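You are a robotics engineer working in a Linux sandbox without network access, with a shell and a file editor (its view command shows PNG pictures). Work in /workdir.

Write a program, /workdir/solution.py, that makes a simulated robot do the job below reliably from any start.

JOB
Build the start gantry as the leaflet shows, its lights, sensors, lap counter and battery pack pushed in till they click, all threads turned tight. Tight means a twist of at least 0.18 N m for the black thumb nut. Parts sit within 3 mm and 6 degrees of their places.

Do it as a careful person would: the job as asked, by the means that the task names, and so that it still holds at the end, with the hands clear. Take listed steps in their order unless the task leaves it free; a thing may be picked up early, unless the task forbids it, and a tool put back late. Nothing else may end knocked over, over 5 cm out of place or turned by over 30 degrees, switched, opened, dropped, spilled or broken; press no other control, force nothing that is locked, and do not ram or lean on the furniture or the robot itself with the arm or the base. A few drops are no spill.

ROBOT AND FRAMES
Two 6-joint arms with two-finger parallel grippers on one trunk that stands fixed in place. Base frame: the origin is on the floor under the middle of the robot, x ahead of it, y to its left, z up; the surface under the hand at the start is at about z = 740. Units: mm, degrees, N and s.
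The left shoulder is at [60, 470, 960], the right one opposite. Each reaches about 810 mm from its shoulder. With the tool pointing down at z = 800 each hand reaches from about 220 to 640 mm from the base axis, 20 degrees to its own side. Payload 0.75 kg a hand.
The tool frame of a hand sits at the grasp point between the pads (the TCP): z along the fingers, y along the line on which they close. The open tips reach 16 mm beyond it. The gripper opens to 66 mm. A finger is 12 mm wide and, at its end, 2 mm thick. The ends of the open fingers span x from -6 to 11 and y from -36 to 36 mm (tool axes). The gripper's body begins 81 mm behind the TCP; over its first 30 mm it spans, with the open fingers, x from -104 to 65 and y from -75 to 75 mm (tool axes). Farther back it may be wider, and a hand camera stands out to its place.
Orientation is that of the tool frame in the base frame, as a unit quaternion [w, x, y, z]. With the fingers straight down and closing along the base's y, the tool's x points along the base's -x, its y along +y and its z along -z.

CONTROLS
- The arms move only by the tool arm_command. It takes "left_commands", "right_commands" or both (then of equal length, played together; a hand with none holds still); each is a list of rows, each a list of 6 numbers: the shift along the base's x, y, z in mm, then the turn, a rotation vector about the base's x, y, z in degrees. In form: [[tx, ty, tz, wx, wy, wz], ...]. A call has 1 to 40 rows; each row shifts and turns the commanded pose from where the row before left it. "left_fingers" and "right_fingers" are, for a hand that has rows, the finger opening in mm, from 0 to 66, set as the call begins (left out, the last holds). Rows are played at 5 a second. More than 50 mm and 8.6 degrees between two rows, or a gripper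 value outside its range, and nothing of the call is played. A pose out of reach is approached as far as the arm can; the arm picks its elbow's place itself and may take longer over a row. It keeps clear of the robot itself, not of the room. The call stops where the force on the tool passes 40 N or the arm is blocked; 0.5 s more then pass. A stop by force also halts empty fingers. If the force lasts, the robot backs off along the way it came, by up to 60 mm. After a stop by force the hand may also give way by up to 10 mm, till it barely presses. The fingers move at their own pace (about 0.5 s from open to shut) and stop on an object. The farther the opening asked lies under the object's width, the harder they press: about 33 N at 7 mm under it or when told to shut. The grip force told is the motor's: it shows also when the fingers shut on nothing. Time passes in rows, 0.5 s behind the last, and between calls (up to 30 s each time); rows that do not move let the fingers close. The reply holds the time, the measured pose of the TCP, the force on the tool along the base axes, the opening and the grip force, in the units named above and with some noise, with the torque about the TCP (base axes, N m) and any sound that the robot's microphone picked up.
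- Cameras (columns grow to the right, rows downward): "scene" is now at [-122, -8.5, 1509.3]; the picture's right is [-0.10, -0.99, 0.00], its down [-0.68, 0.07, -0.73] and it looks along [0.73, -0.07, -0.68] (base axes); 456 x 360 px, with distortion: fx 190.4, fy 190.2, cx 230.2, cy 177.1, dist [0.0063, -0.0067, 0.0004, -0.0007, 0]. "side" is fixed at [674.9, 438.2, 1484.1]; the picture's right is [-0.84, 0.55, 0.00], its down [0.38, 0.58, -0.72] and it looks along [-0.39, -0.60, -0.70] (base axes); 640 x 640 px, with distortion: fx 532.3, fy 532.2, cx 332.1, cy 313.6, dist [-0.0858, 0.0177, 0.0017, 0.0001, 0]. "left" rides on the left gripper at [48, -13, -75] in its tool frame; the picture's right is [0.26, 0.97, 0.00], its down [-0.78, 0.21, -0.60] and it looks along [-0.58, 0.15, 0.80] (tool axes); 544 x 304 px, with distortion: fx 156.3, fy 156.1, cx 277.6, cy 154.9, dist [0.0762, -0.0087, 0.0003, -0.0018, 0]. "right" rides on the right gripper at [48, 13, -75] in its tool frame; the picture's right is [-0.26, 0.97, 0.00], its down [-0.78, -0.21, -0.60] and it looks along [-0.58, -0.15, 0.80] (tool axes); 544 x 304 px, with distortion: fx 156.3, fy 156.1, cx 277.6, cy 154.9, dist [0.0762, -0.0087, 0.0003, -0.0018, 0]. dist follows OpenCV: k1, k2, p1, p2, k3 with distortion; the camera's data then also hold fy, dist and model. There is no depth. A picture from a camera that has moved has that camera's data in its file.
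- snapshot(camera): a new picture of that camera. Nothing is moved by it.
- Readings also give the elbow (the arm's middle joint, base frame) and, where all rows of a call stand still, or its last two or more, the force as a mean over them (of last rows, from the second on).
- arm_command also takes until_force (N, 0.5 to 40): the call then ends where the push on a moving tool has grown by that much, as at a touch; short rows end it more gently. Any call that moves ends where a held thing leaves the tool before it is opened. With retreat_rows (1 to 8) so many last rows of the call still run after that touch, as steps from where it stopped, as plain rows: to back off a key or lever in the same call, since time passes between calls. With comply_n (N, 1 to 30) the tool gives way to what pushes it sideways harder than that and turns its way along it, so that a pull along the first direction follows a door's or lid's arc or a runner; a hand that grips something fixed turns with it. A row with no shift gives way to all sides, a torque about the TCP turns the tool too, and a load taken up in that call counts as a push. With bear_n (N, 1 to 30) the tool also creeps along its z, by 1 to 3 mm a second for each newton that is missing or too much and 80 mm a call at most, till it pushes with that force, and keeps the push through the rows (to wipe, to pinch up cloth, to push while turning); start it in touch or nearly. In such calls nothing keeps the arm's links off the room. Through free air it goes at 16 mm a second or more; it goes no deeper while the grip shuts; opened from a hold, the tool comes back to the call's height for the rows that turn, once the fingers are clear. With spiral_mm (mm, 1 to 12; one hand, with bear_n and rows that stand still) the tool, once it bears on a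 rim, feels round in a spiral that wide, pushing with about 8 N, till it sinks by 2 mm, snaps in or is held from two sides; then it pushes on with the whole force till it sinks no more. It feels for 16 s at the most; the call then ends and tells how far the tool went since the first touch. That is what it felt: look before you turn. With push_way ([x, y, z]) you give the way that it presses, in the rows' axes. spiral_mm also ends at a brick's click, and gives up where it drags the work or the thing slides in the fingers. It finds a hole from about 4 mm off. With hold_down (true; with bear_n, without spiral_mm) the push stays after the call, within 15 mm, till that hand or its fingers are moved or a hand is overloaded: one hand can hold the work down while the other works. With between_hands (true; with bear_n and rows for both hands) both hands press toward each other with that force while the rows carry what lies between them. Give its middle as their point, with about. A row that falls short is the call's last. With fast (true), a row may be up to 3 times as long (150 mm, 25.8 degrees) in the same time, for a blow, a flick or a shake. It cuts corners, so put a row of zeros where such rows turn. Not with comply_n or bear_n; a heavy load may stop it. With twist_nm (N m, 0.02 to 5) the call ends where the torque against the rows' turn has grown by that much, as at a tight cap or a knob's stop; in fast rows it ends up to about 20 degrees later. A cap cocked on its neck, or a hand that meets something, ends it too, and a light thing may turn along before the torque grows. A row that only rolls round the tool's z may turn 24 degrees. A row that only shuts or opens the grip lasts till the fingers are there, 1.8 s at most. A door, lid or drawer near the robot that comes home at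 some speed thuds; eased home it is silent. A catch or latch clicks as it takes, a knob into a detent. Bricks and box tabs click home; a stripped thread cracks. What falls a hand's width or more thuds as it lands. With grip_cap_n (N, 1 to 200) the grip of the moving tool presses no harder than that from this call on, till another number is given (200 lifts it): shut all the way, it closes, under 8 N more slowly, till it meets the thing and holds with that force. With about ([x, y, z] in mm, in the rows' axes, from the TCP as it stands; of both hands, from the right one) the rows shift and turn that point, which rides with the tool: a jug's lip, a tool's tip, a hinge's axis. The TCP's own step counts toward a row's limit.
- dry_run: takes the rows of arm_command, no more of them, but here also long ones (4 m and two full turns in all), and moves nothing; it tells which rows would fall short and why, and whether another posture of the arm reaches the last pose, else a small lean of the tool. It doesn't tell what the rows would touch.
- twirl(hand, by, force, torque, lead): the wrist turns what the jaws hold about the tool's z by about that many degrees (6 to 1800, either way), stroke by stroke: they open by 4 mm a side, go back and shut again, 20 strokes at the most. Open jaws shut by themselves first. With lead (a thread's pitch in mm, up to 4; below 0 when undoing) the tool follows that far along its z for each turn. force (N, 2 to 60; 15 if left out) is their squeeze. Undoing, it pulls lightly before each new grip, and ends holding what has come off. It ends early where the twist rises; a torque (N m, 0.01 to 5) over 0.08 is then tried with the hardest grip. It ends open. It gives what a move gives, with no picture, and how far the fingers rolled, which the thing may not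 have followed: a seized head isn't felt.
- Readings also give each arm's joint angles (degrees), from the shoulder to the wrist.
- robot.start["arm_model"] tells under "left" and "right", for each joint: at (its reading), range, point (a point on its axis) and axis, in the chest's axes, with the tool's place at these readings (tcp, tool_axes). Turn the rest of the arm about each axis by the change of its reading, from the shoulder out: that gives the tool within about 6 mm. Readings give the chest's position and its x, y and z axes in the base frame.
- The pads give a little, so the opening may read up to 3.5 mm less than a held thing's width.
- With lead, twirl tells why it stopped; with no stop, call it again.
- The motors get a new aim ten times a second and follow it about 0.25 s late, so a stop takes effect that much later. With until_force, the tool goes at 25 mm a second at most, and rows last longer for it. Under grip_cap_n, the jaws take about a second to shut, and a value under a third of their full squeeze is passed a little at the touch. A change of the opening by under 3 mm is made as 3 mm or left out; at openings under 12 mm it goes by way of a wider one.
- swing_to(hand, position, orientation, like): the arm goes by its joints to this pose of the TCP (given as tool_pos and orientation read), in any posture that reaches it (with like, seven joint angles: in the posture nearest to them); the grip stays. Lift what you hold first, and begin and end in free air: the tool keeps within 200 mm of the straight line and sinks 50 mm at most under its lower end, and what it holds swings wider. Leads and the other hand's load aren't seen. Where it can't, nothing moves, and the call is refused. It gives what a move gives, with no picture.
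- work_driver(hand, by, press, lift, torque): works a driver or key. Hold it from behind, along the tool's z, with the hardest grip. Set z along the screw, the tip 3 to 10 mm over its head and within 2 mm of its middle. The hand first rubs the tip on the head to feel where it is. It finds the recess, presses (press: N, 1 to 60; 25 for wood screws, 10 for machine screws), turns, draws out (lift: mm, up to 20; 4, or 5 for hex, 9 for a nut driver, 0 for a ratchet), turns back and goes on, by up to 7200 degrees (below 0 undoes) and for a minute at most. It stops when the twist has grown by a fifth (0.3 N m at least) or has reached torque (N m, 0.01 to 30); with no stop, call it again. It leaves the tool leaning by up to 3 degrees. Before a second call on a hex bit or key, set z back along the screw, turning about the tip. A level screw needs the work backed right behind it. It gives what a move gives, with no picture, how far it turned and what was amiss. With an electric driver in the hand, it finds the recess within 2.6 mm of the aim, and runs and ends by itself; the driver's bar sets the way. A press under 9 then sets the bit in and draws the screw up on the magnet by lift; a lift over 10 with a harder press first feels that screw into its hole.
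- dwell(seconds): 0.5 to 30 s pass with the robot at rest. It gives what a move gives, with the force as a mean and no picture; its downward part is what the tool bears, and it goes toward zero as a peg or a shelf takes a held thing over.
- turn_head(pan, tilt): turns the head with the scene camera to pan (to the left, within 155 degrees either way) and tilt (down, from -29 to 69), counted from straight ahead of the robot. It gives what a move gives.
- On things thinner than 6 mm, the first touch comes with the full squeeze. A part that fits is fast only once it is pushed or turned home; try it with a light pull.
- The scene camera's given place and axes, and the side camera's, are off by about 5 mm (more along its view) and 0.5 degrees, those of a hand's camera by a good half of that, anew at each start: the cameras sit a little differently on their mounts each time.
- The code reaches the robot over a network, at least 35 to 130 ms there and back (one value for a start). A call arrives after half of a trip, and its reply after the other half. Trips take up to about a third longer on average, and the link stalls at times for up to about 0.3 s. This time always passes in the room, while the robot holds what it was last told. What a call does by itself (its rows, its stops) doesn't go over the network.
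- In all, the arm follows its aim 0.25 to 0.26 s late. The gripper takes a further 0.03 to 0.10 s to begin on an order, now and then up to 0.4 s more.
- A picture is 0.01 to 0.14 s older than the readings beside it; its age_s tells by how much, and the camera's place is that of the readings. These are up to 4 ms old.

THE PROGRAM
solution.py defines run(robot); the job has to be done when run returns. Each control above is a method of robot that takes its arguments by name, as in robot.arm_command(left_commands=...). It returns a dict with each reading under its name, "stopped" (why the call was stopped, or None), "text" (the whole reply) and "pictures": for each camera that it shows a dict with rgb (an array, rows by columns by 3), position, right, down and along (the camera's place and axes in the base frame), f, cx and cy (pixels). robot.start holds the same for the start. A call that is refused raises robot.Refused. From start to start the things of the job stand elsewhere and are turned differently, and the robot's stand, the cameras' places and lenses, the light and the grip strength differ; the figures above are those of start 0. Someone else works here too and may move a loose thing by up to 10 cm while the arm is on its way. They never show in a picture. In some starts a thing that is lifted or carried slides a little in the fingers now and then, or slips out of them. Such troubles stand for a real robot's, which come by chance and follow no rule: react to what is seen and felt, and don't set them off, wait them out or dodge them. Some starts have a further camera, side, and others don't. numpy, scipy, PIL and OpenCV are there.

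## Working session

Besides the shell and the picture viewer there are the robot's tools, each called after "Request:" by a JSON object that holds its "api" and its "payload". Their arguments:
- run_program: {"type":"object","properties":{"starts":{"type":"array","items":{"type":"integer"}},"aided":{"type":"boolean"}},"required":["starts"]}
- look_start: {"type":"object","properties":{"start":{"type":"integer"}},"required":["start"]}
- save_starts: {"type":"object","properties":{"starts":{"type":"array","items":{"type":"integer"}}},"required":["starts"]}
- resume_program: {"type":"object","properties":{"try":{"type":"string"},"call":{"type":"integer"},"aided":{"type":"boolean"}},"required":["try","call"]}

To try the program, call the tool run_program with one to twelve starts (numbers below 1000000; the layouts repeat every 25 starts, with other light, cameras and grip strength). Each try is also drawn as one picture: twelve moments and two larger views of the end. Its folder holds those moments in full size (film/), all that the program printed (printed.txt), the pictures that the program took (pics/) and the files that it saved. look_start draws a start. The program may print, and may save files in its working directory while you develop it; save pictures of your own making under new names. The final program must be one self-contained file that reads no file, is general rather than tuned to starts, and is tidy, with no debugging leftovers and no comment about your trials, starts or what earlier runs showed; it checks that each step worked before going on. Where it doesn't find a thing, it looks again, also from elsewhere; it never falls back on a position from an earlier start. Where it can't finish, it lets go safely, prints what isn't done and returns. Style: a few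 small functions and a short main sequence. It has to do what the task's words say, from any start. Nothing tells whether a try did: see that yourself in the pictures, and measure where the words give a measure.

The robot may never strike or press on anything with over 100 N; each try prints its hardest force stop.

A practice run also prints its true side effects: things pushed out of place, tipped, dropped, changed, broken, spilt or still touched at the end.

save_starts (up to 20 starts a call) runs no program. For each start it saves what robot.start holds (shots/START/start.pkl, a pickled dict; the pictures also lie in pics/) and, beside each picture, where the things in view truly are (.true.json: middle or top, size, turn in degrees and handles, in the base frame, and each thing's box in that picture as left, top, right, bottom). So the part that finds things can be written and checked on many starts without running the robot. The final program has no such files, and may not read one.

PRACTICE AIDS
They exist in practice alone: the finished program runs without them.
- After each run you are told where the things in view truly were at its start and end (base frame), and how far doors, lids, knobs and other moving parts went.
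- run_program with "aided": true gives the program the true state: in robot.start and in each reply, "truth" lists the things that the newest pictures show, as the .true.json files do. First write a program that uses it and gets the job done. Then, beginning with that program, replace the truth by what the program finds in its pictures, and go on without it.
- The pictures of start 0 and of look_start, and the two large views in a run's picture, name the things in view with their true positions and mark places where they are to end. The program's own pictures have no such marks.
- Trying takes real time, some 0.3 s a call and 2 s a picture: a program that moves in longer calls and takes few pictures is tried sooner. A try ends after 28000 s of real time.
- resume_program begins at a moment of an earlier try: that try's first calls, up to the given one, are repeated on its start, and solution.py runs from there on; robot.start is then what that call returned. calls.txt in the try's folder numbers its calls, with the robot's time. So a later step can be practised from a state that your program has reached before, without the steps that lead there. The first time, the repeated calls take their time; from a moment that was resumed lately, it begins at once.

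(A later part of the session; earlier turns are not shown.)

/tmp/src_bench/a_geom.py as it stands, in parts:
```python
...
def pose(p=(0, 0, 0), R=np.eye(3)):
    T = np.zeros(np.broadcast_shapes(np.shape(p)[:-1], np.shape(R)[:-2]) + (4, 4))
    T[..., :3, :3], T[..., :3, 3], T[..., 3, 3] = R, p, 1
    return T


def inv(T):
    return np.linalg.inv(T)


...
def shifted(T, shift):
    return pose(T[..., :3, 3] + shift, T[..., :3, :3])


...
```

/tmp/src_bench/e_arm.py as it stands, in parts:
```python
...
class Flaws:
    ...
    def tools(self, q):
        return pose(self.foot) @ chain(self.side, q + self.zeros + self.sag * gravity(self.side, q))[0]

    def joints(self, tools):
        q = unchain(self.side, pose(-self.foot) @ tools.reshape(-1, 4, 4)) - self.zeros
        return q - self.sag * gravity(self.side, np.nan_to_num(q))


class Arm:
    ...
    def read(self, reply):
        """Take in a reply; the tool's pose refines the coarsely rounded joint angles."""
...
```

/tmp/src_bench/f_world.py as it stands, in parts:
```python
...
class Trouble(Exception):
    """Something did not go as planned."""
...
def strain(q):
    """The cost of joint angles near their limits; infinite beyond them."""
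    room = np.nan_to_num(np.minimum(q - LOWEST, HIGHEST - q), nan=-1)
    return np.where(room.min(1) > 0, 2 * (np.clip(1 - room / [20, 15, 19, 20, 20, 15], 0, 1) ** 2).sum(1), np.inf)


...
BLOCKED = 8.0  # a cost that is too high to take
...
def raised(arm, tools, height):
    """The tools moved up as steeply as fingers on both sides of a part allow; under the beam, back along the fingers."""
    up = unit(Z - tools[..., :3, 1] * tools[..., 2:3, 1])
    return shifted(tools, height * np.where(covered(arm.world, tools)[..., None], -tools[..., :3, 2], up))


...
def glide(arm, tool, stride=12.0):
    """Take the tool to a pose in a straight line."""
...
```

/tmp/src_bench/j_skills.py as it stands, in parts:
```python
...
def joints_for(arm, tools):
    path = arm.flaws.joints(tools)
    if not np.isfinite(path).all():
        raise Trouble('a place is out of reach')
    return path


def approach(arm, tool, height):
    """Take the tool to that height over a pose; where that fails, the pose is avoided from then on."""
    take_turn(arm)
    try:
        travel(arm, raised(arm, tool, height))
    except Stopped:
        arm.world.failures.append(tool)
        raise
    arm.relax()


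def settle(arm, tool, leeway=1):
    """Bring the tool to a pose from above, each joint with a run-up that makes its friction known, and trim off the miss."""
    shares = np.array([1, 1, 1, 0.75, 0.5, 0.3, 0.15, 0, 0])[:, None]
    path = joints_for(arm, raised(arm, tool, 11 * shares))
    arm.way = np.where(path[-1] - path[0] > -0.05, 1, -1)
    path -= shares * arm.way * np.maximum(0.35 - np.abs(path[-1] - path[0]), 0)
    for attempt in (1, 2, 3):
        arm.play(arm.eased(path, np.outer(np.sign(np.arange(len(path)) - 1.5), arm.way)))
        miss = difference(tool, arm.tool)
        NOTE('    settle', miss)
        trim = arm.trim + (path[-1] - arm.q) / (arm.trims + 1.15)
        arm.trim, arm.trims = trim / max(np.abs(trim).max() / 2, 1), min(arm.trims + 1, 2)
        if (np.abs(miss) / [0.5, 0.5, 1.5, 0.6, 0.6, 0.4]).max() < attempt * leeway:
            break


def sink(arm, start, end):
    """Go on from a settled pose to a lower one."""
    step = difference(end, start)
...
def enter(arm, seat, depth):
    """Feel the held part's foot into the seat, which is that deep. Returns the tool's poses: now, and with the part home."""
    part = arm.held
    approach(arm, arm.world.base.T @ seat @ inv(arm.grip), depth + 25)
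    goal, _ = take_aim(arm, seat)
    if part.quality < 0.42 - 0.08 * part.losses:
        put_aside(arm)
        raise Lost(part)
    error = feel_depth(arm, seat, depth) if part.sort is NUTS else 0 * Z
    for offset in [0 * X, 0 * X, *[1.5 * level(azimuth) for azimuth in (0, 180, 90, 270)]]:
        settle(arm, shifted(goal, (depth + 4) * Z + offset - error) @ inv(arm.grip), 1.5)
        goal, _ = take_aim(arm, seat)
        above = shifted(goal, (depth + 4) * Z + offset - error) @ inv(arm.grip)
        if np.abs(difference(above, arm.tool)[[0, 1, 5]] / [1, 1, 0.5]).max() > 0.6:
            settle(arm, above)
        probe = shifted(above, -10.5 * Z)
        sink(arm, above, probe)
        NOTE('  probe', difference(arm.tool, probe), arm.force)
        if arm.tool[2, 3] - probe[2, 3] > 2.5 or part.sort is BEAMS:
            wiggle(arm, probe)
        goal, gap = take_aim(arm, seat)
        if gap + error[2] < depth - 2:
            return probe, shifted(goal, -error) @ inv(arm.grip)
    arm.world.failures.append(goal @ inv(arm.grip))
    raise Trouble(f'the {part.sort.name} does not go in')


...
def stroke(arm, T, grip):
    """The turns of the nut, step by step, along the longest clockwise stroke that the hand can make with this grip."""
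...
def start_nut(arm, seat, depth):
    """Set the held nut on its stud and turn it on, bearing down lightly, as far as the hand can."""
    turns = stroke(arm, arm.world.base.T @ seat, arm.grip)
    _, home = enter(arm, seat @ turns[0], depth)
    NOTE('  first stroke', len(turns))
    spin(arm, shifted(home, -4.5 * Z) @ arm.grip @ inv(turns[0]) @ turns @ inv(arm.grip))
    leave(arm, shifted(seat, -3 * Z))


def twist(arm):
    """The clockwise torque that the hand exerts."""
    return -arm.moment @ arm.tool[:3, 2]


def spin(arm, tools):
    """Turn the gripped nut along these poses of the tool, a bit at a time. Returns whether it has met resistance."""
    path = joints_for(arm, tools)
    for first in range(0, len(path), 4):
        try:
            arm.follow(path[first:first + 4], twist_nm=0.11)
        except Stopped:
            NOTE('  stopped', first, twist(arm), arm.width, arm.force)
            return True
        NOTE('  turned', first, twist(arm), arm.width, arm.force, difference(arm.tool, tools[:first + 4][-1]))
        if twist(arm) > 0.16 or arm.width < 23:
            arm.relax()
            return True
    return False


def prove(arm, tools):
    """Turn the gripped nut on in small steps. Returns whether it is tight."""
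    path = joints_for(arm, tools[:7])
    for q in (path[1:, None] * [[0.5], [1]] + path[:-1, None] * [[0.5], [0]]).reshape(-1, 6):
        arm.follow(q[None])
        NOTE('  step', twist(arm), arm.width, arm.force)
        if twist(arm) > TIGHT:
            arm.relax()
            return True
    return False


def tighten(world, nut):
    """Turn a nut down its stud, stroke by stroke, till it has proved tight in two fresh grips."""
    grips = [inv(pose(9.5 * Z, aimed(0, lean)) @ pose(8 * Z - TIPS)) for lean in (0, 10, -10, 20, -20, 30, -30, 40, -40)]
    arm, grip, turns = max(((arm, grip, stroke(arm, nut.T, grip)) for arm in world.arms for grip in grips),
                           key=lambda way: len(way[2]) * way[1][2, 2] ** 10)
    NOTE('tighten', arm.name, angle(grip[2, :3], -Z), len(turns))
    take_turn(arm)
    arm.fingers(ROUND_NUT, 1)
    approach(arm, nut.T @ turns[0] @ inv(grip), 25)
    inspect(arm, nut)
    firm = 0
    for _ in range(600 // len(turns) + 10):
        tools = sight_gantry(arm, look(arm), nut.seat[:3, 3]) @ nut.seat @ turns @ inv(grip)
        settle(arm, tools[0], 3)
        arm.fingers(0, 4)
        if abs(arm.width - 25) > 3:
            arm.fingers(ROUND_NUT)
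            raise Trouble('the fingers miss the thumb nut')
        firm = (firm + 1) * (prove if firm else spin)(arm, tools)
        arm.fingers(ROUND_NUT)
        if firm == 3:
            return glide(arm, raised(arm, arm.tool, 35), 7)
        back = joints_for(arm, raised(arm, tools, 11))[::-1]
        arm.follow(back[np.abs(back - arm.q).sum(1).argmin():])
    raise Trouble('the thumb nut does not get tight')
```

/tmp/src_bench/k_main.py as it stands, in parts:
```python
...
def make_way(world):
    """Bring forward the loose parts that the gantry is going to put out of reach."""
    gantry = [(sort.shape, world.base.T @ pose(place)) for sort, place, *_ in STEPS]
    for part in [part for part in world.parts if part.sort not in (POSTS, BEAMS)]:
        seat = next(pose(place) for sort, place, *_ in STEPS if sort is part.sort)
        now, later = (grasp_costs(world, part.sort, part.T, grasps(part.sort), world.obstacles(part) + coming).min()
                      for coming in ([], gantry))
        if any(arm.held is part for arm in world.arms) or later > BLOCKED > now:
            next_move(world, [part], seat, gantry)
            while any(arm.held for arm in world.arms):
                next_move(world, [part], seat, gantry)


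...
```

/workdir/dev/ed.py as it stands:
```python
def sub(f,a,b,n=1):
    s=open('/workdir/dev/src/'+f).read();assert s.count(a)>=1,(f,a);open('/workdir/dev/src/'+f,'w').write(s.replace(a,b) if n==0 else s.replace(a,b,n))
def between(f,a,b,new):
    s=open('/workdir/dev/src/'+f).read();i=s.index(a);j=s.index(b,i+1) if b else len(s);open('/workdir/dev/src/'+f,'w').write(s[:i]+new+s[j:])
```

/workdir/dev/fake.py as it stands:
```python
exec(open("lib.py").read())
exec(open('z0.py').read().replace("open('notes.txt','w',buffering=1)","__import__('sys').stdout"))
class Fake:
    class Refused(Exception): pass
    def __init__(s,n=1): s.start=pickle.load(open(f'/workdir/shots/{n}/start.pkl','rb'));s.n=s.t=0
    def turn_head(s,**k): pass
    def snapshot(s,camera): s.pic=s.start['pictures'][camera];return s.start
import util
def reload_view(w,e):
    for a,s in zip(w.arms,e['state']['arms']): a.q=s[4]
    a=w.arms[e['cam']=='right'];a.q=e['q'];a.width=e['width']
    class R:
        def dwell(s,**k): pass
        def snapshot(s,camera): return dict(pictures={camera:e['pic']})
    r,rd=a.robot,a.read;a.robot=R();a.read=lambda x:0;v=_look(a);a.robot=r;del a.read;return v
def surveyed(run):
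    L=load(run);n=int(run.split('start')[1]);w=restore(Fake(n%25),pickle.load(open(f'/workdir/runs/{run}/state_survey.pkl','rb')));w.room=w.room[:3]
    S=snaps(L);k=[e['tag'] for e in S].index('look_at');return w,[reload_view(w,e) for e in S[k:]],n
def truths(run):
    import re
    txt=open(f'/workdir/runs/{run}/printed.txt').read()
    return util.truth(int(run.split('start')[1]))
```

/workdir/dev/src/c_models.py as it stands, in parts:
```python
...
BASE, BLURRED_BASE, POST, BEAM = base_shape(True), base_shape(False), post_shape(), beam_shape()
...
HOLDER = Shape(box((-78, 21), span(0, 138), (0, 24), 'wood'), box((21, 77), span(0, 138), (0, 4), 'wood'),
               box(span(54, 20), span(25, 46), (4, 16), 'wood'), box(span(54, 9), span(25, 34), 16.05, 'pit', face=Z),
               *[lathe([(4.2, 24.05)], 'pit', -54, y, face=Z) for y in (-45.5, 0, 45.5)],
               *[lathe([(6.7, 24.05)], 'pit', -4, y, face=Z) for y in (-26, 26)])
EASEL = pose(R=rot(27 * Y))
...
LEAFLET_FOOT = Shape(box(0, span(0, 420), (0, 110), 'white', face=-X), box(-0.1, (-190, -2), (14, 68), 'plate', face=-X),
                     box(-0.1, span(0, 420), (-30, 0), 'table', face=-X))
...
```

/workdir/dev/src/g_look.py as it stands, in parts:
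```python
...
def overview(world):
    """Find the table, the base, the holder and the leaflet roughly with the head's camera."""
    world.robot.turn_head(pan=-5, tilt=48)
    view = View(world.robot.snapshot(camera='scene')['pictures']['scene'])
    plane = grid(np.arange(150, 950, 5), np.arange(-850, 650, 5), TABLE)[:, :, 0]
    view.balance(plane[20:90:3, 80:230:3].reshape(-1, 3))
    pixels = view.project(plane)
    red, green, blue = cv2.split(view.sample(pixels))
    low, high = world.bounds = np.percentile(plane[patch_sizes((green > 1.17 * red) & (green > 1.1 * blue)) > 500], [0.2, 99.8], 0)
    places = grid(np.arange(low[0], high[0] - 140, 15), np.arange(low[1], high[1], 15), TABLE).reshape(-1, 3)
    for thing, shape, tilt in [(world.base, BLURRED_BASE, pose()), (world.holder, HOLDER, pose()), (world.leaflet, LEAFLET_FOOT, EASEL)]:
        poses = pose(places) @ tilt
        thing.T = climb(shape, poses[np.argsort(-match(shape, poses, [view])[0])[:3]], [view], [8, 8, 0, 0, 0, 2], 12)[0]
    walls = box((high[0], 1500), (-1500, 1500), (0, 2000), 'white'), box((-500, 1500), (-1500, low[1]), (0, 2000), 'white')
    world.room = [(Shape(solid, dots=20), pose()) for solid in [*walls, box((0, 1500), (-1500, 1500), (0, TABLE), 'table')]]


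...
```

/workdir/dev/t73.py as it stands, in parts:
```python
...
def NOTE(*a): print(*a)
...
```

```bash
cd /workdir/dev; cat src/i_plan.py src/a_geom.py src/c_models.py; cat z0.py z2.py
```

```text
# ---------------------------------------------------------------- planning the grasps

SLACK = 9.0    # how much wider than a part the fingers open
REGRASP = 3.0  # the cost of setting a part down and taking it anew
DEPOTS = [(300, 0), (390, 0), (300, 110), (300, -110), (330, 240), (450, 260), (300, -230), (330, -500), (500, -300)]


def grasps(sort):
    """The ways to hold a part: its poses in the tool's frame, the widths held, and their costs."""
    options = []
    for point, axis, width, cost in sort.holds:
        for sign, swing, depth in grid([1, -1], np.arange(0, 360, 15), [3, 7, 13]).reshape(-1, 3):
            y, z = sign * axis, rot(swing * axis) @ np.cross(axis, np.roll(axis.round(), 1))
            tool = pose(point, np.column_stack([np.cross(y, z), y, z])) @ pose(depth * Z - TIPS)
            options.append((inv(tool), width, cost + 0.012 * (13 - depth) ** 2))
    grips, widths, costs = map(np.array, zip(*options))
    free = crowding(hand_at(inv(grips), widths + SLACK), HAND[:, 3], [(sort.shape, pose())], 1) < 1
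    return grips[free], widths[free], costs[free]


def effort(arm, tools, openings, things=None):
    """The cost of bringing the tool down to each pose. Without the things it is a quick estimate."""
    costs, shape = np.full(tools.shape[:-2], np.inf), tools.shape[:-2]
    fair = (tools[..., 2, 2] < -0.15) & (np.abs(tools[..., 2, 1]) < (0.65 if things else 0.14))
    tools, openings = tools[fair], np.broadcast_to(openings, shape)[fair]
    if not len(tools):
        return costs
    q, sights = arm.flaws.joints(tools), unit(tools[:, :3, :3] @ arm.flaws.mount[:3, 3])
    cost = strain(q) + 2 * (1 + tools[:, 2, 2]) + 1.5 * (1 - sights[:, 2]) + 10 * tools[:, 2, 1] ** 2
    floor = pinch((tools[:, 2, :3] @ HAND[:, :3].T + tools[:, 2, 3:] - HAND[:, 3]).min(1) - TABLE, 5)
    if things:
        cost[floor > BLOCKED] = np.inf
        for height in (0, 12, 26, 45):
            left = np.flatnonzero(cost < 3 * BLOCKED)
            if len(left):
                q = arm.flaws.joints(raised(arm, tools[left], height))
                cost[left] += strain(q) / 4 + risk(arm, np.nan_to_num(q), openings[left], things, 5) * (0.4 if height else 1)
        cost[cost > 3 * BLOCKED] = np.inf
        for failure in arm.world.failures:
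            cost += 3 * np.exp(-((difference(tools, failure) / 25) ** 2).sum(1))
    costs[fair] = cost if things else cost + floor + 0.7
    return costs


def placements(world, part):
    """Poses in which the part may be set down on free bits of the table, and their costs."""
    sort, things = part.sort, world.things(part) + world.room[:-1] + [(TRUNK, pose())]
    low, high = world.bounds
    spots = grid(np.arange(low[0] + 40, high[0] - 60, 12), np.arange(low[1] + 60, high[1] - 60, 12), TABLE + 5).reshape(-1, 3)
    behind, aside, _ = apply(inv(world.leaflet.T), spots).T
    spots = spots[(behind < 0) | (np.abs(aside) > 230)]
    narrow = crowding(spots[:, None], np.full(1, 18.0), things, 70)
    spots = [spots[np.argmin(narrow + (np.linalg.norm(spots[:, :2] - depot, axis=1) / 110) ** 2)] for depot in DEPOTS]
    poses, costs = [], []
    for up, cost in sort.rests:
        for k, spot in enumerate(spots * int(cost < NEVER)):
            turns = rot(np.outer(np.arange(0, 360 / len(sort.spins) if abs(up[2]) == 1 else 360, 45) + 15 * (k % 3), Z)) @ align(up, Z)
            poses += list(resting(part.shape, turns, spot - turns @ part.shape.middle))
            costs += [cost] * len(turns)
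    dots = apply(np.array(poses), part.shape.dots[::6])
    return np.array(poses), REGRASP + np.array(costs) + 4 * crowding(dots, np.zeros(dots.shape[1]), things, 18)


def grasp_costs(world, sort, T, ways, things=None):
    """The cost of each of the ways to hold a part at that pose, for one arm after the other."""
    grips, widths, wear = ways
    tools = (T @ sort.spins)[:, None] @ inv(grips)
    return np.concatenate([effort(arm, tools, widths + SLACK, things).min(0) + wear / 2 for arm in world.arms])


def plan(world, part, goal, coming=()):
    """The first move on the cheapest way that brings the part to the goal, directly or by way of the table. With things
    `coming`, the way has to lead over a place that they will leave within reach.

    Returns the whole cost, the arm, the grip, the width held, and where to set the part down (None for the goal).
    """
    sort, things = part.sort, world.obstacles(part)
    grips, widths, wear = grasps(sort)
    carrier = [arm for arm in world.arms if arm.held]
    for arm in carrier:
        grips, widths, wear = np.vstack([grips, arm.grip[None]]), np.r_[widths, arm.width + 1], np.r_[wear, 0]

    def rate(T, things=None):
        return grasp_costs(world, sort, T, (grips, widths, wear), things)

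    last = rate(goal, things)
    if carrier:
        first = np.full(len(last), np.inf)
        first[(world.arms.index(carrier[0]) + 1) * len(grips) - 1] = 0
    else:
        first = rate(part.T, things)
    cost, grasp, target = (first + last).min(), (first + last).argmin(), None
    if coming or cost > first.min() + last.min() + REGRASP + 2 or min(first[grasp], last[grasp]) < last[grasp] > BLOCKED:
        poses, fees = placements(world, part)
        stops, exact = np.array([rate(T) for T in poses]), set()
        while True:
            route, cost = cheapest(first, stops, fees, last, int(bool(coming)))
            unsure = {stop for _, stop in route[:-1]} - exact
            if not unsure or np.isinf(cost):
                break
            for stop in unsure:
                stops[stop] = rate(poses[stop], things + list(coming))
            exact |= unsure
        grasp, target = route[0][0], poses[route[0][1]] if route[1:] else None
    return cost, world.arms[grasp // len(grips)], grips[grasp % len(grips)], widths[grasp % len(grips)], target


def cheapest(first, stops, fees, last, fewest):
    """The cheapest chain of (grasp, stop) pairs, given each grasp's cost at the start, at each stop and at the goal."""
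    rests = [last]
    for _ in range(3):
        values = fees + (stops + rests[-1]).min(1)
        rests.append((stops + values[:, None]).min(0))
    count = fewest + int(np.argmin([(first + rest).min() for rest in rests[fewest:]]))
    route, grasp = [], (first + rests[count]).argmin()
    cost = (first + rests[count])[grasp]
    for rest in rests[:count][::-1]:
        stop = (stops[:, grasp] + fees + (stops + rest).min(1)).argmin()
        route.append((grasp, stop))
        grasp = (stops[stop] + rest).argmin()
    return route + [(grasp, None)], cost
import re
from contextlib import suppress

import cv2
import numpy as np
from scipy.optimize import least_squares
from scipy.spatial import ConvexHull
from scipy.spatial.transform import Rotation

# ---------------------------------------------------------------- geometry
# A pose is a 4x4 matrix, or a stack of them; lengths are in mm and angles in degrees.

X, Y, Z = np.eye(3)


def unit(v):
    return np.asarray(v, float) / (np.linalg.norm(v, axis=-1, keepdims=True) + 1e-12)


def rot(vector):
    return Rotation.from_rotvec(np.array(vector, float), degrees=True).as_matrix()


def grid(*ranges):
    return np.stack(np.meshgrid(*ranges, indexing='ij'), -1).astype(float)


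def rotvec(R):
    return Rotation.from_matrix(np.array(R[..., :3, :3])).as_rotvec(degrees=True)


def angle(a, b):
    return float(np.degrees(np.arccos(np.clip(unit(a) @ unit(b), -1, 1))))


def wrap(a, period=360.0):
    return (a + period / 2) % period - period / 2


def heading(v):
    return float(np.degrees(np.arctan2(v[1], v[0])))


def level(azimuth):
    return rot(azimuth * Z) @ X


def align(a, b):
    """The shortest turn that takes direction a to direction b."""
    return rot(unit(np.cross(a, b) + 1e-6 * Y) * angle(a, b))


def pose(p=(0, 0, 0), R=np.eye(3)):
    T = np.zeros(np.broadcast_shapes(np.shape(p)[:-1], np.shape(R)[:-2]) + (4, 4))
    T[..., :3, :3], T[..., :3, 3], T[..., 3, 3] = R, p, 1
    return T


def inv(T):
    return np.linalg.inv(T)


def apply(T, points):
    return np.asarray(points) @ T[..., :3, :3].swapaxes(-1, -2) + (T[:, None, :3, 3] if T.ndim > 2 else T[:3, 3])


def shifted(T, shift):
    return pose(T[..., :3, 3] + shift, T[..., :3, :3])


def nudged(T, step):
    """T shifted by step[:3] and turned by step[3:] about its own origin, in the outer axes."""
    return pose(T[..., :3, 3] + step[..., :3], rot(step[..., 3:]) @ T[..., :3, :3])


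def difference(A, B):
    """The step that nudges B onto A."""
    return np.concatenate([A[..., :3, 3] - B[..., :3, 3], rotvec(A[..., :3, :3] @ B[..., :3, :3].swapaxes(-1, -2))], -1)


# ---------------------------------------------------------------- the things
# A thing's frame lies at the middle of its foot, with the axes that it has in the finished gantry.

TABLE, PLATE = 740.0, 6.0


def socket(x, y, outer, inner, top, colour):
    (a, b), (c, d), (e, f), (g, h) = span(x, outer[0]), span(y, outer[1]), span(x, inner[0]), span(y, inner[1])
    return [box(xs, ys, (PLATE, top), colour)
            for xs, ys in [((a, e), (c, d)), ((f, b), (c, d)), ((e, f), (c, g)), ((e, f), (h, d))]]


def base_shape(squares):
    solids = [box(span(0, 110), span(0, 350), (0, PLATE), 'plate'),
              box((9.5, 39.5), span(0, 239), PLATE + 0.2, 'black' if squares else 'mirror', face=Z)]
    solids += [box(span(14.5 + 10 * i, 10), span(9.955 * (11.5 - j), 9.955), PLATE + 0.25, 'white', face=Z)
               for i in range(3) for j in range(24) if squares and (i + j) % 2 == 0]
    solids += [box((-54.3, 2.3), span(y, 3.2), PLATE + 0.1, 'white', face=Z) for y in (-108, 0, 108)]
    solids += [] if squares else [box(span(0, 140), span(0, 380), 0, 'table', face=Z)]
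    solids += socket(-33, 140, (22.8, 46.8), (8.8, 32.8), 16.5, 'black')
    solids += socket(-33, -148, (26.3, 35.3), (18.3, 27.3), 21.8, 'black')
    for y in (-150, 150):
        solids += socket(25, y, (33.1, 33.1), (22.8, 22.8), 25.6, 'red')
    return Shape(*solids, dots=1200)


def post_shape(*upper):
    """A post. Its sides mirror the table, or the light ceiling where one, given by its azimuth, is the upper."""
    groove, side = box(11.05, span(0, 3.8), (24, 78), 'pit', face=X), box(11.025, span(0, 22), (0, 80), 'steel', face=X)
    return Shape(box(span(0, 22), span(0, 22), (0, 80), 'mirror'), box(span(0, 22), span(0, 22), 80.05, 'steel', face=Z),
                 lathe([(3, 80), (3, 106)], 'steel'),
                 *[Solid(side.points @ rot(a * Z).T, 'steel', face=level(a)) for a in upper],
                 *[Solid(groove.points @ rot(a * Z).T, 'pit', face=level(a)) for a in range(0, 360, 90)], dots=900)


def beam_shape():
    rings = [(88, 'blue', 12.3, 6.3), (40, 'red', 9.4, 3.2), (0, 'yellow', 9.4, 3.2), (-40, 'green', 9.4, 3.2),
             (-88, 'blue', 12.3, 6.3)]
    return Shape(box(span(0, 32), span(0, 332), (0, 16), 'white'),
                 *[lathe([(outer, 16.05)], colour, y=y, face=Z) for y, colour, outer, _ in rings],
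                 *[lathe([(inner, 16.1)], 'pit', y=y, face=Z) for y, _, _, inner in rings],
                 *[lathe([(3.3, 16.1)], 'pit', y=y, face=Z) for y in (-150, 150)], dots=1500)


def light_shape(colour):
    dome = [(11, 22)] + [(11 * np.cos(a), 36 + 8 * np.sin(a)) for a in np.radians([0, 20, 40, 60, 78])]
    return Shape(lathe([(1.2, 0), (3, 3), (3, 13)], 'steel'), lathe([(12, 13), (12, 22)], 'black'), lathe(dome, colour))


def finger_shape(side):
    tip = [(-2.2, 0, 16.5), (-2.2, 1.2, 16.5), (8.1, 0, 16.5), (8.1, 1.2, 16.5), (19.1, 4.4, -35.5), (19.1, 21.2, -35.5),
           (-25.9, 6, -54.5), (-25.9, 20, -54.5)]
    root = [(x, y, z) for x, z in [(19.1, -35.5), (23, -44.5), (28, -49.5), (30.5, -56), (28, -62), (-10, -62), (-10, -55)]
            for y in (7, 24)]
    return Shape(Solid(np.multiply(tip, [1, side, 1]), 'hand'), Solid(np.multiply(root, [1, side, 1]), 'hand', traced=False))


BASE, BLURRED_BASE, POST, BEAM = base_shape(True), base_shape(False), post_shape(), beam_shape()
LYING_POSTS = [(level(a), post_shape(a)) for a in range(0, 360, 90)]
LIGHTS = {colour: light_shape(colour) for colour in ('red', 'yellow', 'green')}
NUT = Shape(lathe([(8, 0), (8, 4.5)], 'coal'), lathe([(12.8, 4.5), (12.8, 14)], 'coal'))
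SENSOR = Shape(lathe([(4.5, 0), (6, 1.5), (6, 22)], 'black'), lathe([(10, 22), (10, 35), (9, 37.2), (7, 38)], 'blue'),
               lathe([(3.5, 38.3)], 'white', face=Z))
COUNTER = Shape(box(span(0, 8), span(0, 31), (0, 10), 'black'), bevelled(span(0, 18), span(0, 54), (10, 46), 0.75, 'orange'),
                box(-9.05, span(0, 50), (19, 44), 'olive', face=-X))
BATTERY = Shape(bevelled(span(0, 17.5), span(0, 26.5), (0, 48), 0.8, 'purple'),
                box(-8.8, span(0, 23), (18.5, 45), 'yellow', face=-X))
HOLDER = Shape(box((-78, 21), span(0, 138), (0, 24), 'wood'), box((21, 77), span(0, 138), (0, 4), 'wood'),
               box(span(54, 20), span(25, 46), (4, 16), 'wood'), box(span(54, 9), span(25, 34), 16.05, 'pit', face=Z),
               *[lathe([(4.2, 24.05)], 'pit', -54, y, face=Z) for y in (-45.5, 0, 45.5)],
               *[lathe([(6.7, 24.05)], 'pit', -4, y, face=Z) for y in (-26, 26)])
EASEL = pose(R=rot(27 * Y))
LEAFLET = Shape(*[box((0, 3), (y, y + 105), (z, z + 99), 'white') for y in range(-210, 210, 105) for z in (0, 99, 198)])
LEAFLET_FOOT = Shape(box(0, span(0, 420), (0, 110), 'white', face=-X), box(-0.1, (-190, -2), (14, 68), 'plate', face=-X),
                     box(-0.1, span(0, 420), (-30, 0), 'table', face=-X))
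FINGERS = {side: finger_shape(side) for side in (-1, 1)}
TIPS = np.array([2.8, 0, 16.5])  # between the ends of the fingers, in the tool's frame


class Sort:
    """What the parts of one kind share.

    colour is the one to look for; fold is the symmetry about z; rests are the directions that may point up, each with
    the cost of setting the part down so; the first of them is likelier by `habit`; holds are (point, closing axis,
    width, cost) for the fingers.
    """

    def __init__(self, name, count, shape, colour, fold, rests, holds, habit=0.04):
        self.name, self.count, self.shape, self.colour = name, count, shape, CODE[colour]
        self.spins = pose(R=rot(np.outer(np.arange(fold) * 360 / fold, Z)))
        self.patch = np.flatnonzero(np.isin(shape.colours, [self.colour, CODE['mirror']]))
        self.rests, self.holds, self.habit = rests, holds, habit


NEVER = np.inf
BEAMS = Sort('beam', 1, BEAM, 'yellow', 1, [(Z, 0)],
             [((0, y, 10), rot(tilt * Y) @ X, 32, abs(y) / 25 + abs(tilt) / 8) for y in (-20, 0, 20) for tilt in (-12, 0, 12)])
COUNTERS = Sort('lap counter', 1, COUNTER, 'orange', 1, [(X, 0), (-X, 0), (Y, 1), (-Y, 1), (-Z, 0.5), (Z, 2.5)],
                [((0, 0, 30), Y, 54, 0), ((0, 0, 23), Z, 46, 0.5), *[((0, y, 31), X, 18, 1) for y in (-14, 0, 14)]])
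BATTERIES = Sort('battery pack', 1, BATTERY, 'purple', 1, [(-X, 0), (X, 0), (Y, 0.2), (-Y, 0.2), (Z, 0.7), (-Z, 0.7)],
                 [((0, 0, 24), Y, 26.5, 0), ((0, 0, 35), Y, 26.5, 0), ((0, 0, 33), X, 17.5, 0), ((0, 0, 24), Z, 48, 0.5)])
LAMPS = [Sort(colour + ' light', 1, shape, colour, 24, [(rot(4 * Y) @ X, 0.5), (Z, NEVER)],
              [((0, 0, 30), Y, 22, 0), ((0, 0, 22), Z, 44, 0.5)]) for colour, shape in LIGHTS.items()]
SENSORS = Sort('lane sensor', 2, SENSOR, 'blue', 24, [(X, 0.5), (rot(-11 * Y) @ X, NEVER), (-Z, NEVER), (Z, NEVER)],
               [((0, 0, 31), Y, 20, 0), ((0, 0, 19), Z, 38, 0.5)])
POSTS = Sort('post', 2, POST, 'steel', 4, [(Z, 0), (X, 0)], [((0, 0, 64), Y, 22, 0), ((0, 0, 42), Y, 22, 4), ((0, 0, 16), Y, 22, 4)])
NUTS = Sort('thumb nut', 2, NUT, 'coal', 24, [(Z, 0), (-Z, 0), (X, 1), (rot(44 * Y) @ Z, NEVER)], [((0, 0, 9.5), Y, 26, 0)],
            habit=0.22)
SORTS = [BEAMS, COUNTERS, BATTERIES, *LAMPS, SENSORS, POSTS, NUTS]

import pickle,time,os,traceback
np.set_printoptions(precision=2,suppress=True,linewidth=170)
QUIET=('** zz',);TMAX=3500;LOG=[];NOTES=open('notes.txt','w',buffering=1);CLOCK=[None]
def save(): pickle.dump(LOG,open('log.pkl','wb'))
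def state(w):
    return dict(bounds=w.bounds,room=w.room and [s.points for s,_ in w.room],fixed=[t.T for t in(w.base,w.holder,w.leaflet)],parts=[(p.T,p.seat) for p in w.parts],
      arms=[(a.flaws.values,a.aim,None if a.held is None else w.parts.index(a.held),a.grip,a.q,a.width) for a in w.arms],failures=list(w.failures))
def restore(robot,d):
    w=World(robot);w.bounds=d['bounds'];w.room=[(Shape(Solid(p,'white'),dots=20),pose()) for p in d['room']];w.failures=list(d.get('failures',[]))
    for t,T in zip((w.base,w.holder,w.leaflet),d['fixed']): t.T=T
    for p,(T,s) in zip(w.parts,d['parts']): p.T,p.seat=T,s
    for a,(v,aim,h,g,q,wd) in zip(w.arms,d['arms']): a.flaws=Flaws(a.name,v);a.aim=aim;a.held=None if h is None else w.parts[h];a.grip=g;a.q=q;a.width=wd
    return w
class Spy:
    def __init__(s,r): s.r,s.start,s.Refused,s.n,s.t=r,r.start,r.Refused,0,0;CLOCK[0]=s
    def __getattr__(s,k):
        def f(**kw):
            s.n+=1;o=getattr(s.r,k)(**kw);s.t=o.get('t',s.t)
            if s.t>TMAX: raise RuntimeError('time cap')
            if k=='snapshot': s.pic=o['pictures'][kw['camera']];s.truth=o.get('truth');kw['camera']=='scene' and LOG.append(dict(kind='scene',pic=s.pic))
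            elif k!='dry_run':
                for l in o['text'].split('\n'):
                    if not l.startswith(('left_','right_','t:','chest','head','truth')) and l.strip() and 'joints allow' not in l and 'stops so far' not in l: NOTE('      ||',l[:160])
            return o
        return f
_look=look
def look(arm):
    v=_look(arm);v.index=sum(e['kind']=='snap' for e in LOG);f=__import__('sys')._getframe(1);tag=f.f_code.co_name
    if tag not in('look_at','calibrate'): NOTE(' #',v.index,'call',arm.robot.n,'t',arm.robot.t)
    LOG.append(dict(kind='snap',cam=arm.name,tag=tag,pic={k:x for k,x in arm.robot.pic.items() if k!='rgb'},call=arm.robot.n,q=arm.q,width=arm.width,state=state(arm.world),t=arm.robot.t,truth=arm.robot.truth,seat=f.f_locals.get('seat')));return v
_cmd=Arm.command
def _logged(a,rows,**k):
    q0,aim=a.q,a.aim
    try: return _cmd(a,rows,**k)
    finally:
        if aim is not None:
            for row in np.asarray(rows,float): aim=nudged(aim,row)
        by=[f.name for f in traceback.extract_stack()[-5:-1]]
        LOG.append(dict(kind='cmd',arm=a.name,q0=q0,q=a.q,aim=aim,n=len(rows),F=a.force,M=a.moment,stop=a.aim is None,k=k,t=a.robot.t,w=a.width,call=a.robot.n,by=by))
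        if aim is not None and ('travel' in by or 'glide' in by):
            d=difference(chain(a.side,a.eased(a.q))[0][0],aim)
            if np.linalg.norm(d[:3])>25: NOTE('      * lag',a.name,d,a.q.round(),'t',a.robot.t)
Arm.command=_logged
def checkpoint(w,name):
    pickle.dump(state(w),open(f'state_{name}.pkl','wb'));NOTE('CHECKPOINT',name,'call',w.robot.n,'t',w.robot.t,'cpu %.0f'%time.process_time());save()
def run(robot):
    try: main(Spy(robot))
    except Exception: NOTES.write(traceback.format_exc());print(traceback.format_exc()[-600:])
    finally: save()
def NOTE(*a):
    s=' '.join(str('%.2f'%x if isinstance(x,(float,np.floating)) else np.round(x,1).tolist() if isinstance(x,np.ndarray) else x) for x in a)
    NOTES.write(s+'\n')
    if s.startswith('**') and not s.startswith(QUIET): print(s[:90],CLOCK[0] and CLOCK[0].t)
def SAY(*a): NOTE('**',*a)
import fcntl,ctypes,gc
_find=find
def find(world,parts,near=None):
    f=None
    while near is None and f is None:
        fs=[open(f'/tmp/sem{i}','w') for i in range(4)]
        for g in fs:
            try: fcntl.flock(g,fcntl.LOCK_EX|fcntl.LOCK_NB);f=g;break
            except OSError: pass
        if f is None: __import__('select').select([],[],[],3)
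    try: return _find(world,parts,near)
    finally:
        gc.collect();ctypes.CDLL('libc.so.6').malloc_trim(0)
        if f: f.close()
def main(robot):
    w=World(robot)
    e=persist(w,get_ready);checkpoint(w,'0')
    if e: return SAY('FAILED',e)
    persist(w,make_way)
    job(w,0)
def job(w,first):
    for i,step in list(enumerate(STEPS))[first:]:
        e=persist(w,install,*step)
        if e: SAY('FAILED',i,e);break
        checkpoint(w,str(i+1))
    persist(w,clear_away)
```

```bash
cd /workdir/dev; rm -rf src_old8; cp -r src src_old8; cat > /tmp/e1.py <<'EOF'
exec(open('/workdir/dev/ed.py').read())
f='src/j_skills.py'
sub(f,'''def approach(arm, tool, height):''','''def within_reach(arm, tools):
    """Joint angles for these poses, up to the first that is out of reach."""
    path = arm.flaws.joints(tools)
    return path[:np.argmax(np.r_[np.isinf(strain(path)), True])]


def approach(arm, tool, height):''')
sub(f,'''    path = joints_for(arm, tools)
    for first in range(0, len(path), 4):''','''    path = within_reach(arm, tools)
    for first in range(0, len(path), 4):''')
sub(f,'''    path = joints_for(arm, tools[:7])''','''    path = within_reach(arm, tools[:7])''')
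sub(f,'''        back = joints_for(arm, raised(arm, tools, 11))[::-1]''','''        back = within_reach(arm, raised(arm, tools, 11))[::-1]''')
sub(f,'''    """Set the held nut on its stud and turn it on, bearing down lightly, as far as the hand can."""
    turns = stroke(arm, arm.world.base.T @ seat, arm.grip)
    _, home = enter(arm, seat @ turns[0], depth)
    NOTE('  first stroke', len(turns))
    spin(arm, shifted(home, -4.5 * Z) @ arm.grip @ inv(turns[0]) @ turns @ inv(arm.grip))
''','''    """Set the held nut on its stud and turn it on, bearing down lightly, as far as the hand can.

    Once it may have caught the thread it is not lifted again, whatever happens: the post would come with it.
    """
    turns = stroke(arm, arm.world.base.T @ seat, arm.grip)
    try:
        _, home = enter(arm, seat @ turns[0], depth)
        NOTE('  first stroke', len(turns))
        spin(arm, shifted(home, -4.5 * Z) @ arm.grip @ inv(turns[0]) @ turns @ inv(arm.grip))
    except Trouble:
        NOTE('** nut trouble', traceback.format_exc()[-80:], arm.held and (arm.tool @ arm.grip - arm.world.base.T @ seat)[:3, 3])
        if not arm.held or np.linalg.norm((arm.tool @ arm.grip - arm.world.base.T @ seat)[:3, 3]) > depth + 1.5:
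            raise
''')
sub(f,'''    arm.world.failures.append(goal @ inv(arm.grip))
    raise Trouble(f'the {part.sort.name} does not go in')''','''    glide(arm, shifted(above, 5 * Z), 3)
    arm.world.failures.append(goal @ inv(arm.grip))
    raise Trouble(f'the {part.sort.name} does not go in')''')
sub(f,'''.max() < attempt * leeway:
            break
''','''.max() < attempt * leeway:
            return
    if np.linalg.norm(miss[:3]) > 9:
        arm.world.failures.append(tool)
        raise Trouble(f'something is in the way of the {arm.name} hand')
''')
EOF
python /tmp/e1.py; diff -r src_old8 src | head -80; cat t73.py; grep -h "  depth" /workdir/runs/033*/notes.txt 2>/dev/null | tr '\n' ' '; ls /workdir
```

```text
exec(open("fake.py").read())
import sys
def NOTE(*a): print(*a)
run=sys.argv[1];n=int(run.split('start')[1]);w=restore(Fake(n%25),pickle.load(open(f'/workdir/runs/{run}/state_0.pkl','rb')))
print('leaflet',w.leaflet.T[:3,3],heading(w.leaflet.T[:3,0]),'base',w.base.T[:3,3],w.bounds)
gantry=[(sort.shape,w.base.T@pose(place)) for sort,place,*_ in STEPS]
for part in w.parts:
    print(part.sort.name,apply(inv(w.base.T),part.middle).round(),[grasp_costs(w,part.sort,part.T,grasps(part.sort),w.obstacles(part)+c).min().round(1) for c in([],gantry)])
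  depth 1.13   depth 0.29   depth 1.11   depth 1.27   depth 1.70   depth 1.73   depth -0.17   depth 0.31   depth 1.41   depth -16.22   depth -16.56   depth 7.19   depth 5.28   depth 8.26   depth 1.41   depth 1.07   depth 0.19   depth 1.01   depth 1.24   depth 0.12   depth -0.30   depth 1.14   depth 0.92   depth 0.64   depth 1.54   depth -0.16   depth 0.48   depth -2.83   depth 0.68 __pycache__
dev
kin0.py
pics
runs
shots
solution.py
start0
up.py
vTraceback (most recent call last):
  File "/tmp/e1.py", line 3, in <module>
    sub(f,'''def approach(arm, tool, height):''','''def within_reach(arm, tools):
    ~~~^^^^^^^^^^^^^^^^^^^^^^^^^^^^^^^^^^^^^^^^^^^^^^^^^^^^^^^^^^^^^^^^^^^^^^^^^^
        """Joint angles for these poses, up to the first that is out of reach."""
        ^^^^^^^^^^^^^^^^^^^^^^^^^^^^^^^^^^^^^^^^^^^^^^^^^^^^^^^^^^^^^^^^^^^^^^^^^
    ...<3 lines>...
    
    
    def approach(arm, tool, height):''')
    ^^^^^^^^^^^^^^^^^^^^^^^^^^^^^^^^^^^^
  File "<string>", line 2, in sub
FileNotFoundError: [Errno 2] No such file or directory: '/workdir/dev/src/src/j_skills.py'
```

```bash
cd /workdir/dev; sed -i "s#f='src/j_skills.py'#f='j_skills.py'#" /tmp/e1.py; python /tmp/e1.py; diff -r src_old8 src | grep -c '^>'; python t73.py 033_start311 2>&1 | tail -15; ls /workdir/runs | grep -E "start(11|36|61|86|111|136|161|186|211|236|261|311)$"
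```

```text
26
leaflet [ 549.47 -302.26  741.04] 1.4494424628281306 base [ 441.44 -117.43  740.  ] [[ 220. -680.  740.]
 [ 735.  320.  740.]]
beam [-144.  -43.   10.] [np.float64(0.5), np.float64(0.5)]
lap counter [  49. -219.   11.] [np.float64(0.8), np.float64(0.8)]
battery pack [ -11. -402.    9.] [np.float64(0.7), np.float64(0.7)]
red light [-120. -357.   10.] [np.float64(1.2), np.float64(1.2)]
yellow light [-182. -266.   13.] [np.float64(0.4), np.float64(0.4)]
green light [ -92. -404.   12.] [np.float64(0.4), np.float64(0.4)]
lane sensor [137.  36.  10.] [np.float64(11.5), np.float64(inf)]
lane sensor [  60. -318.    9.] [np.float64(0.7), np.float64(0.7)]
post [-118.  208.   54.] [np.float64(0.2), np.float64(0.2)]
post [-116.  309.   52.] [np.float64(0.2), np.float64(0.2)]
thumb nut [-170.  290.    6.] [np.float64(0.8), np.float64(0.8)]
thumb nut [ 15. 300.   7.] [np.float64(0.8), np.float64(0.8)]
019_start111
023_start136
027_start186
032_start186
033_start311
```

```bash
cd /workdir/dev; for r in 032_start186 027_start186 023_start136; do python t73.py $r 2>&1 | grep -E "leaflet|sensor"; done; ls /workdir/shots/311/pics 2>/dev/null; ls /workdir/runs/033_start311 | head -20
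```

```text
leaflet [ 533.94 -329.14  740.54] 0.26684429374361196 base [ 428.62 -107.65  740.  ] [[ 210.   -665.    740.  ]
lane sensor [-106. -126.   10.] [np.float64(0.7), np.float64(0.7)]
lane sensor [  59. -318.    9.] [np.float64(0.7), np.float64(0.7)]
leaflet [ 533.94 -329.14  740.54] 0.26684429374361196 base [ 428.62 -107.65  740.  ] [[ 210.   -665.    740.  ]
lane sensor [136.  39.   7.] [np.float64(4.6), np.float64(inf)]
lane sensor [  59. -318.    9.] [np.float64(0.7), np.float64(0.7)]
leaflet [ 559.42 -333.59  740.69] 0.45723440679315225 base [ 452.99 -110.77  740.  ] [[ 230. -685.  740.]
lane sensor [137.  38.   8.] [np.float64(2.6), np.float64(inf)]
lane sensor [  59. -318.    9.] [np.float64(0.8), np.float64(0.8)]
calls.txt
film
film.png
log.pkl
notes.txt
pics
printed.txt
solution.py
state_0.pkl
state_1.pkl
state_2.pkl
state_3.pkl
state_4.pkl
state_5.pkl
state_6.pkl
```

```bash
cd /workdir/dev; cat > /tmp/e1.py <<'EOF'
exec(open('/workdir/dev/ed.py').read())
sub('k_main.py','later > BLOCKED > now:','later > max(now + 3, BLOCKED):')
sub('g_look.py','''    for thing, shape, tilt in [(world.base, BLURRED_BASE, pose()), (world.holder, HOLDER, pose()), (world.leaflet, LEAFLET_FOOT, EASEL)]:
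''','''    looks = [(BLURRED_BASE, pose()), (HOLDER, pose()), (LEAFLET_FOOT, EASEL)]
    for thing, (shape, tilt) in zip([world.base, world.holder, world.leaflet], looks):
''')
EOF
python /tmp/e1.py; ./build.sh z0.py z2.py; (time python dry.py 033_start300) 2>&1 | tail -8
```

```text
p 5.2 None; pick green light right lean 19.2; p 1.9 None; 
p 12.3 [299, -116, 740]; pick lap counter right lean 29.5; p 10.7 [299, -116, 740]; p 2.6 None; pick lap counter left lean 30.0; p 1.2 None; 
p 9.2 [282, -99, 749]; pick battery pack right lean 0.2; p 7.7 [282, -99, 749]; p 4.4 None; pick battery pack right lean 45.0; p 1.3 None; 
033_start300 t 1709 calls 803 cpu 96

real	1m35.445s
user	1m36.933s
sys	0m1.390s
```

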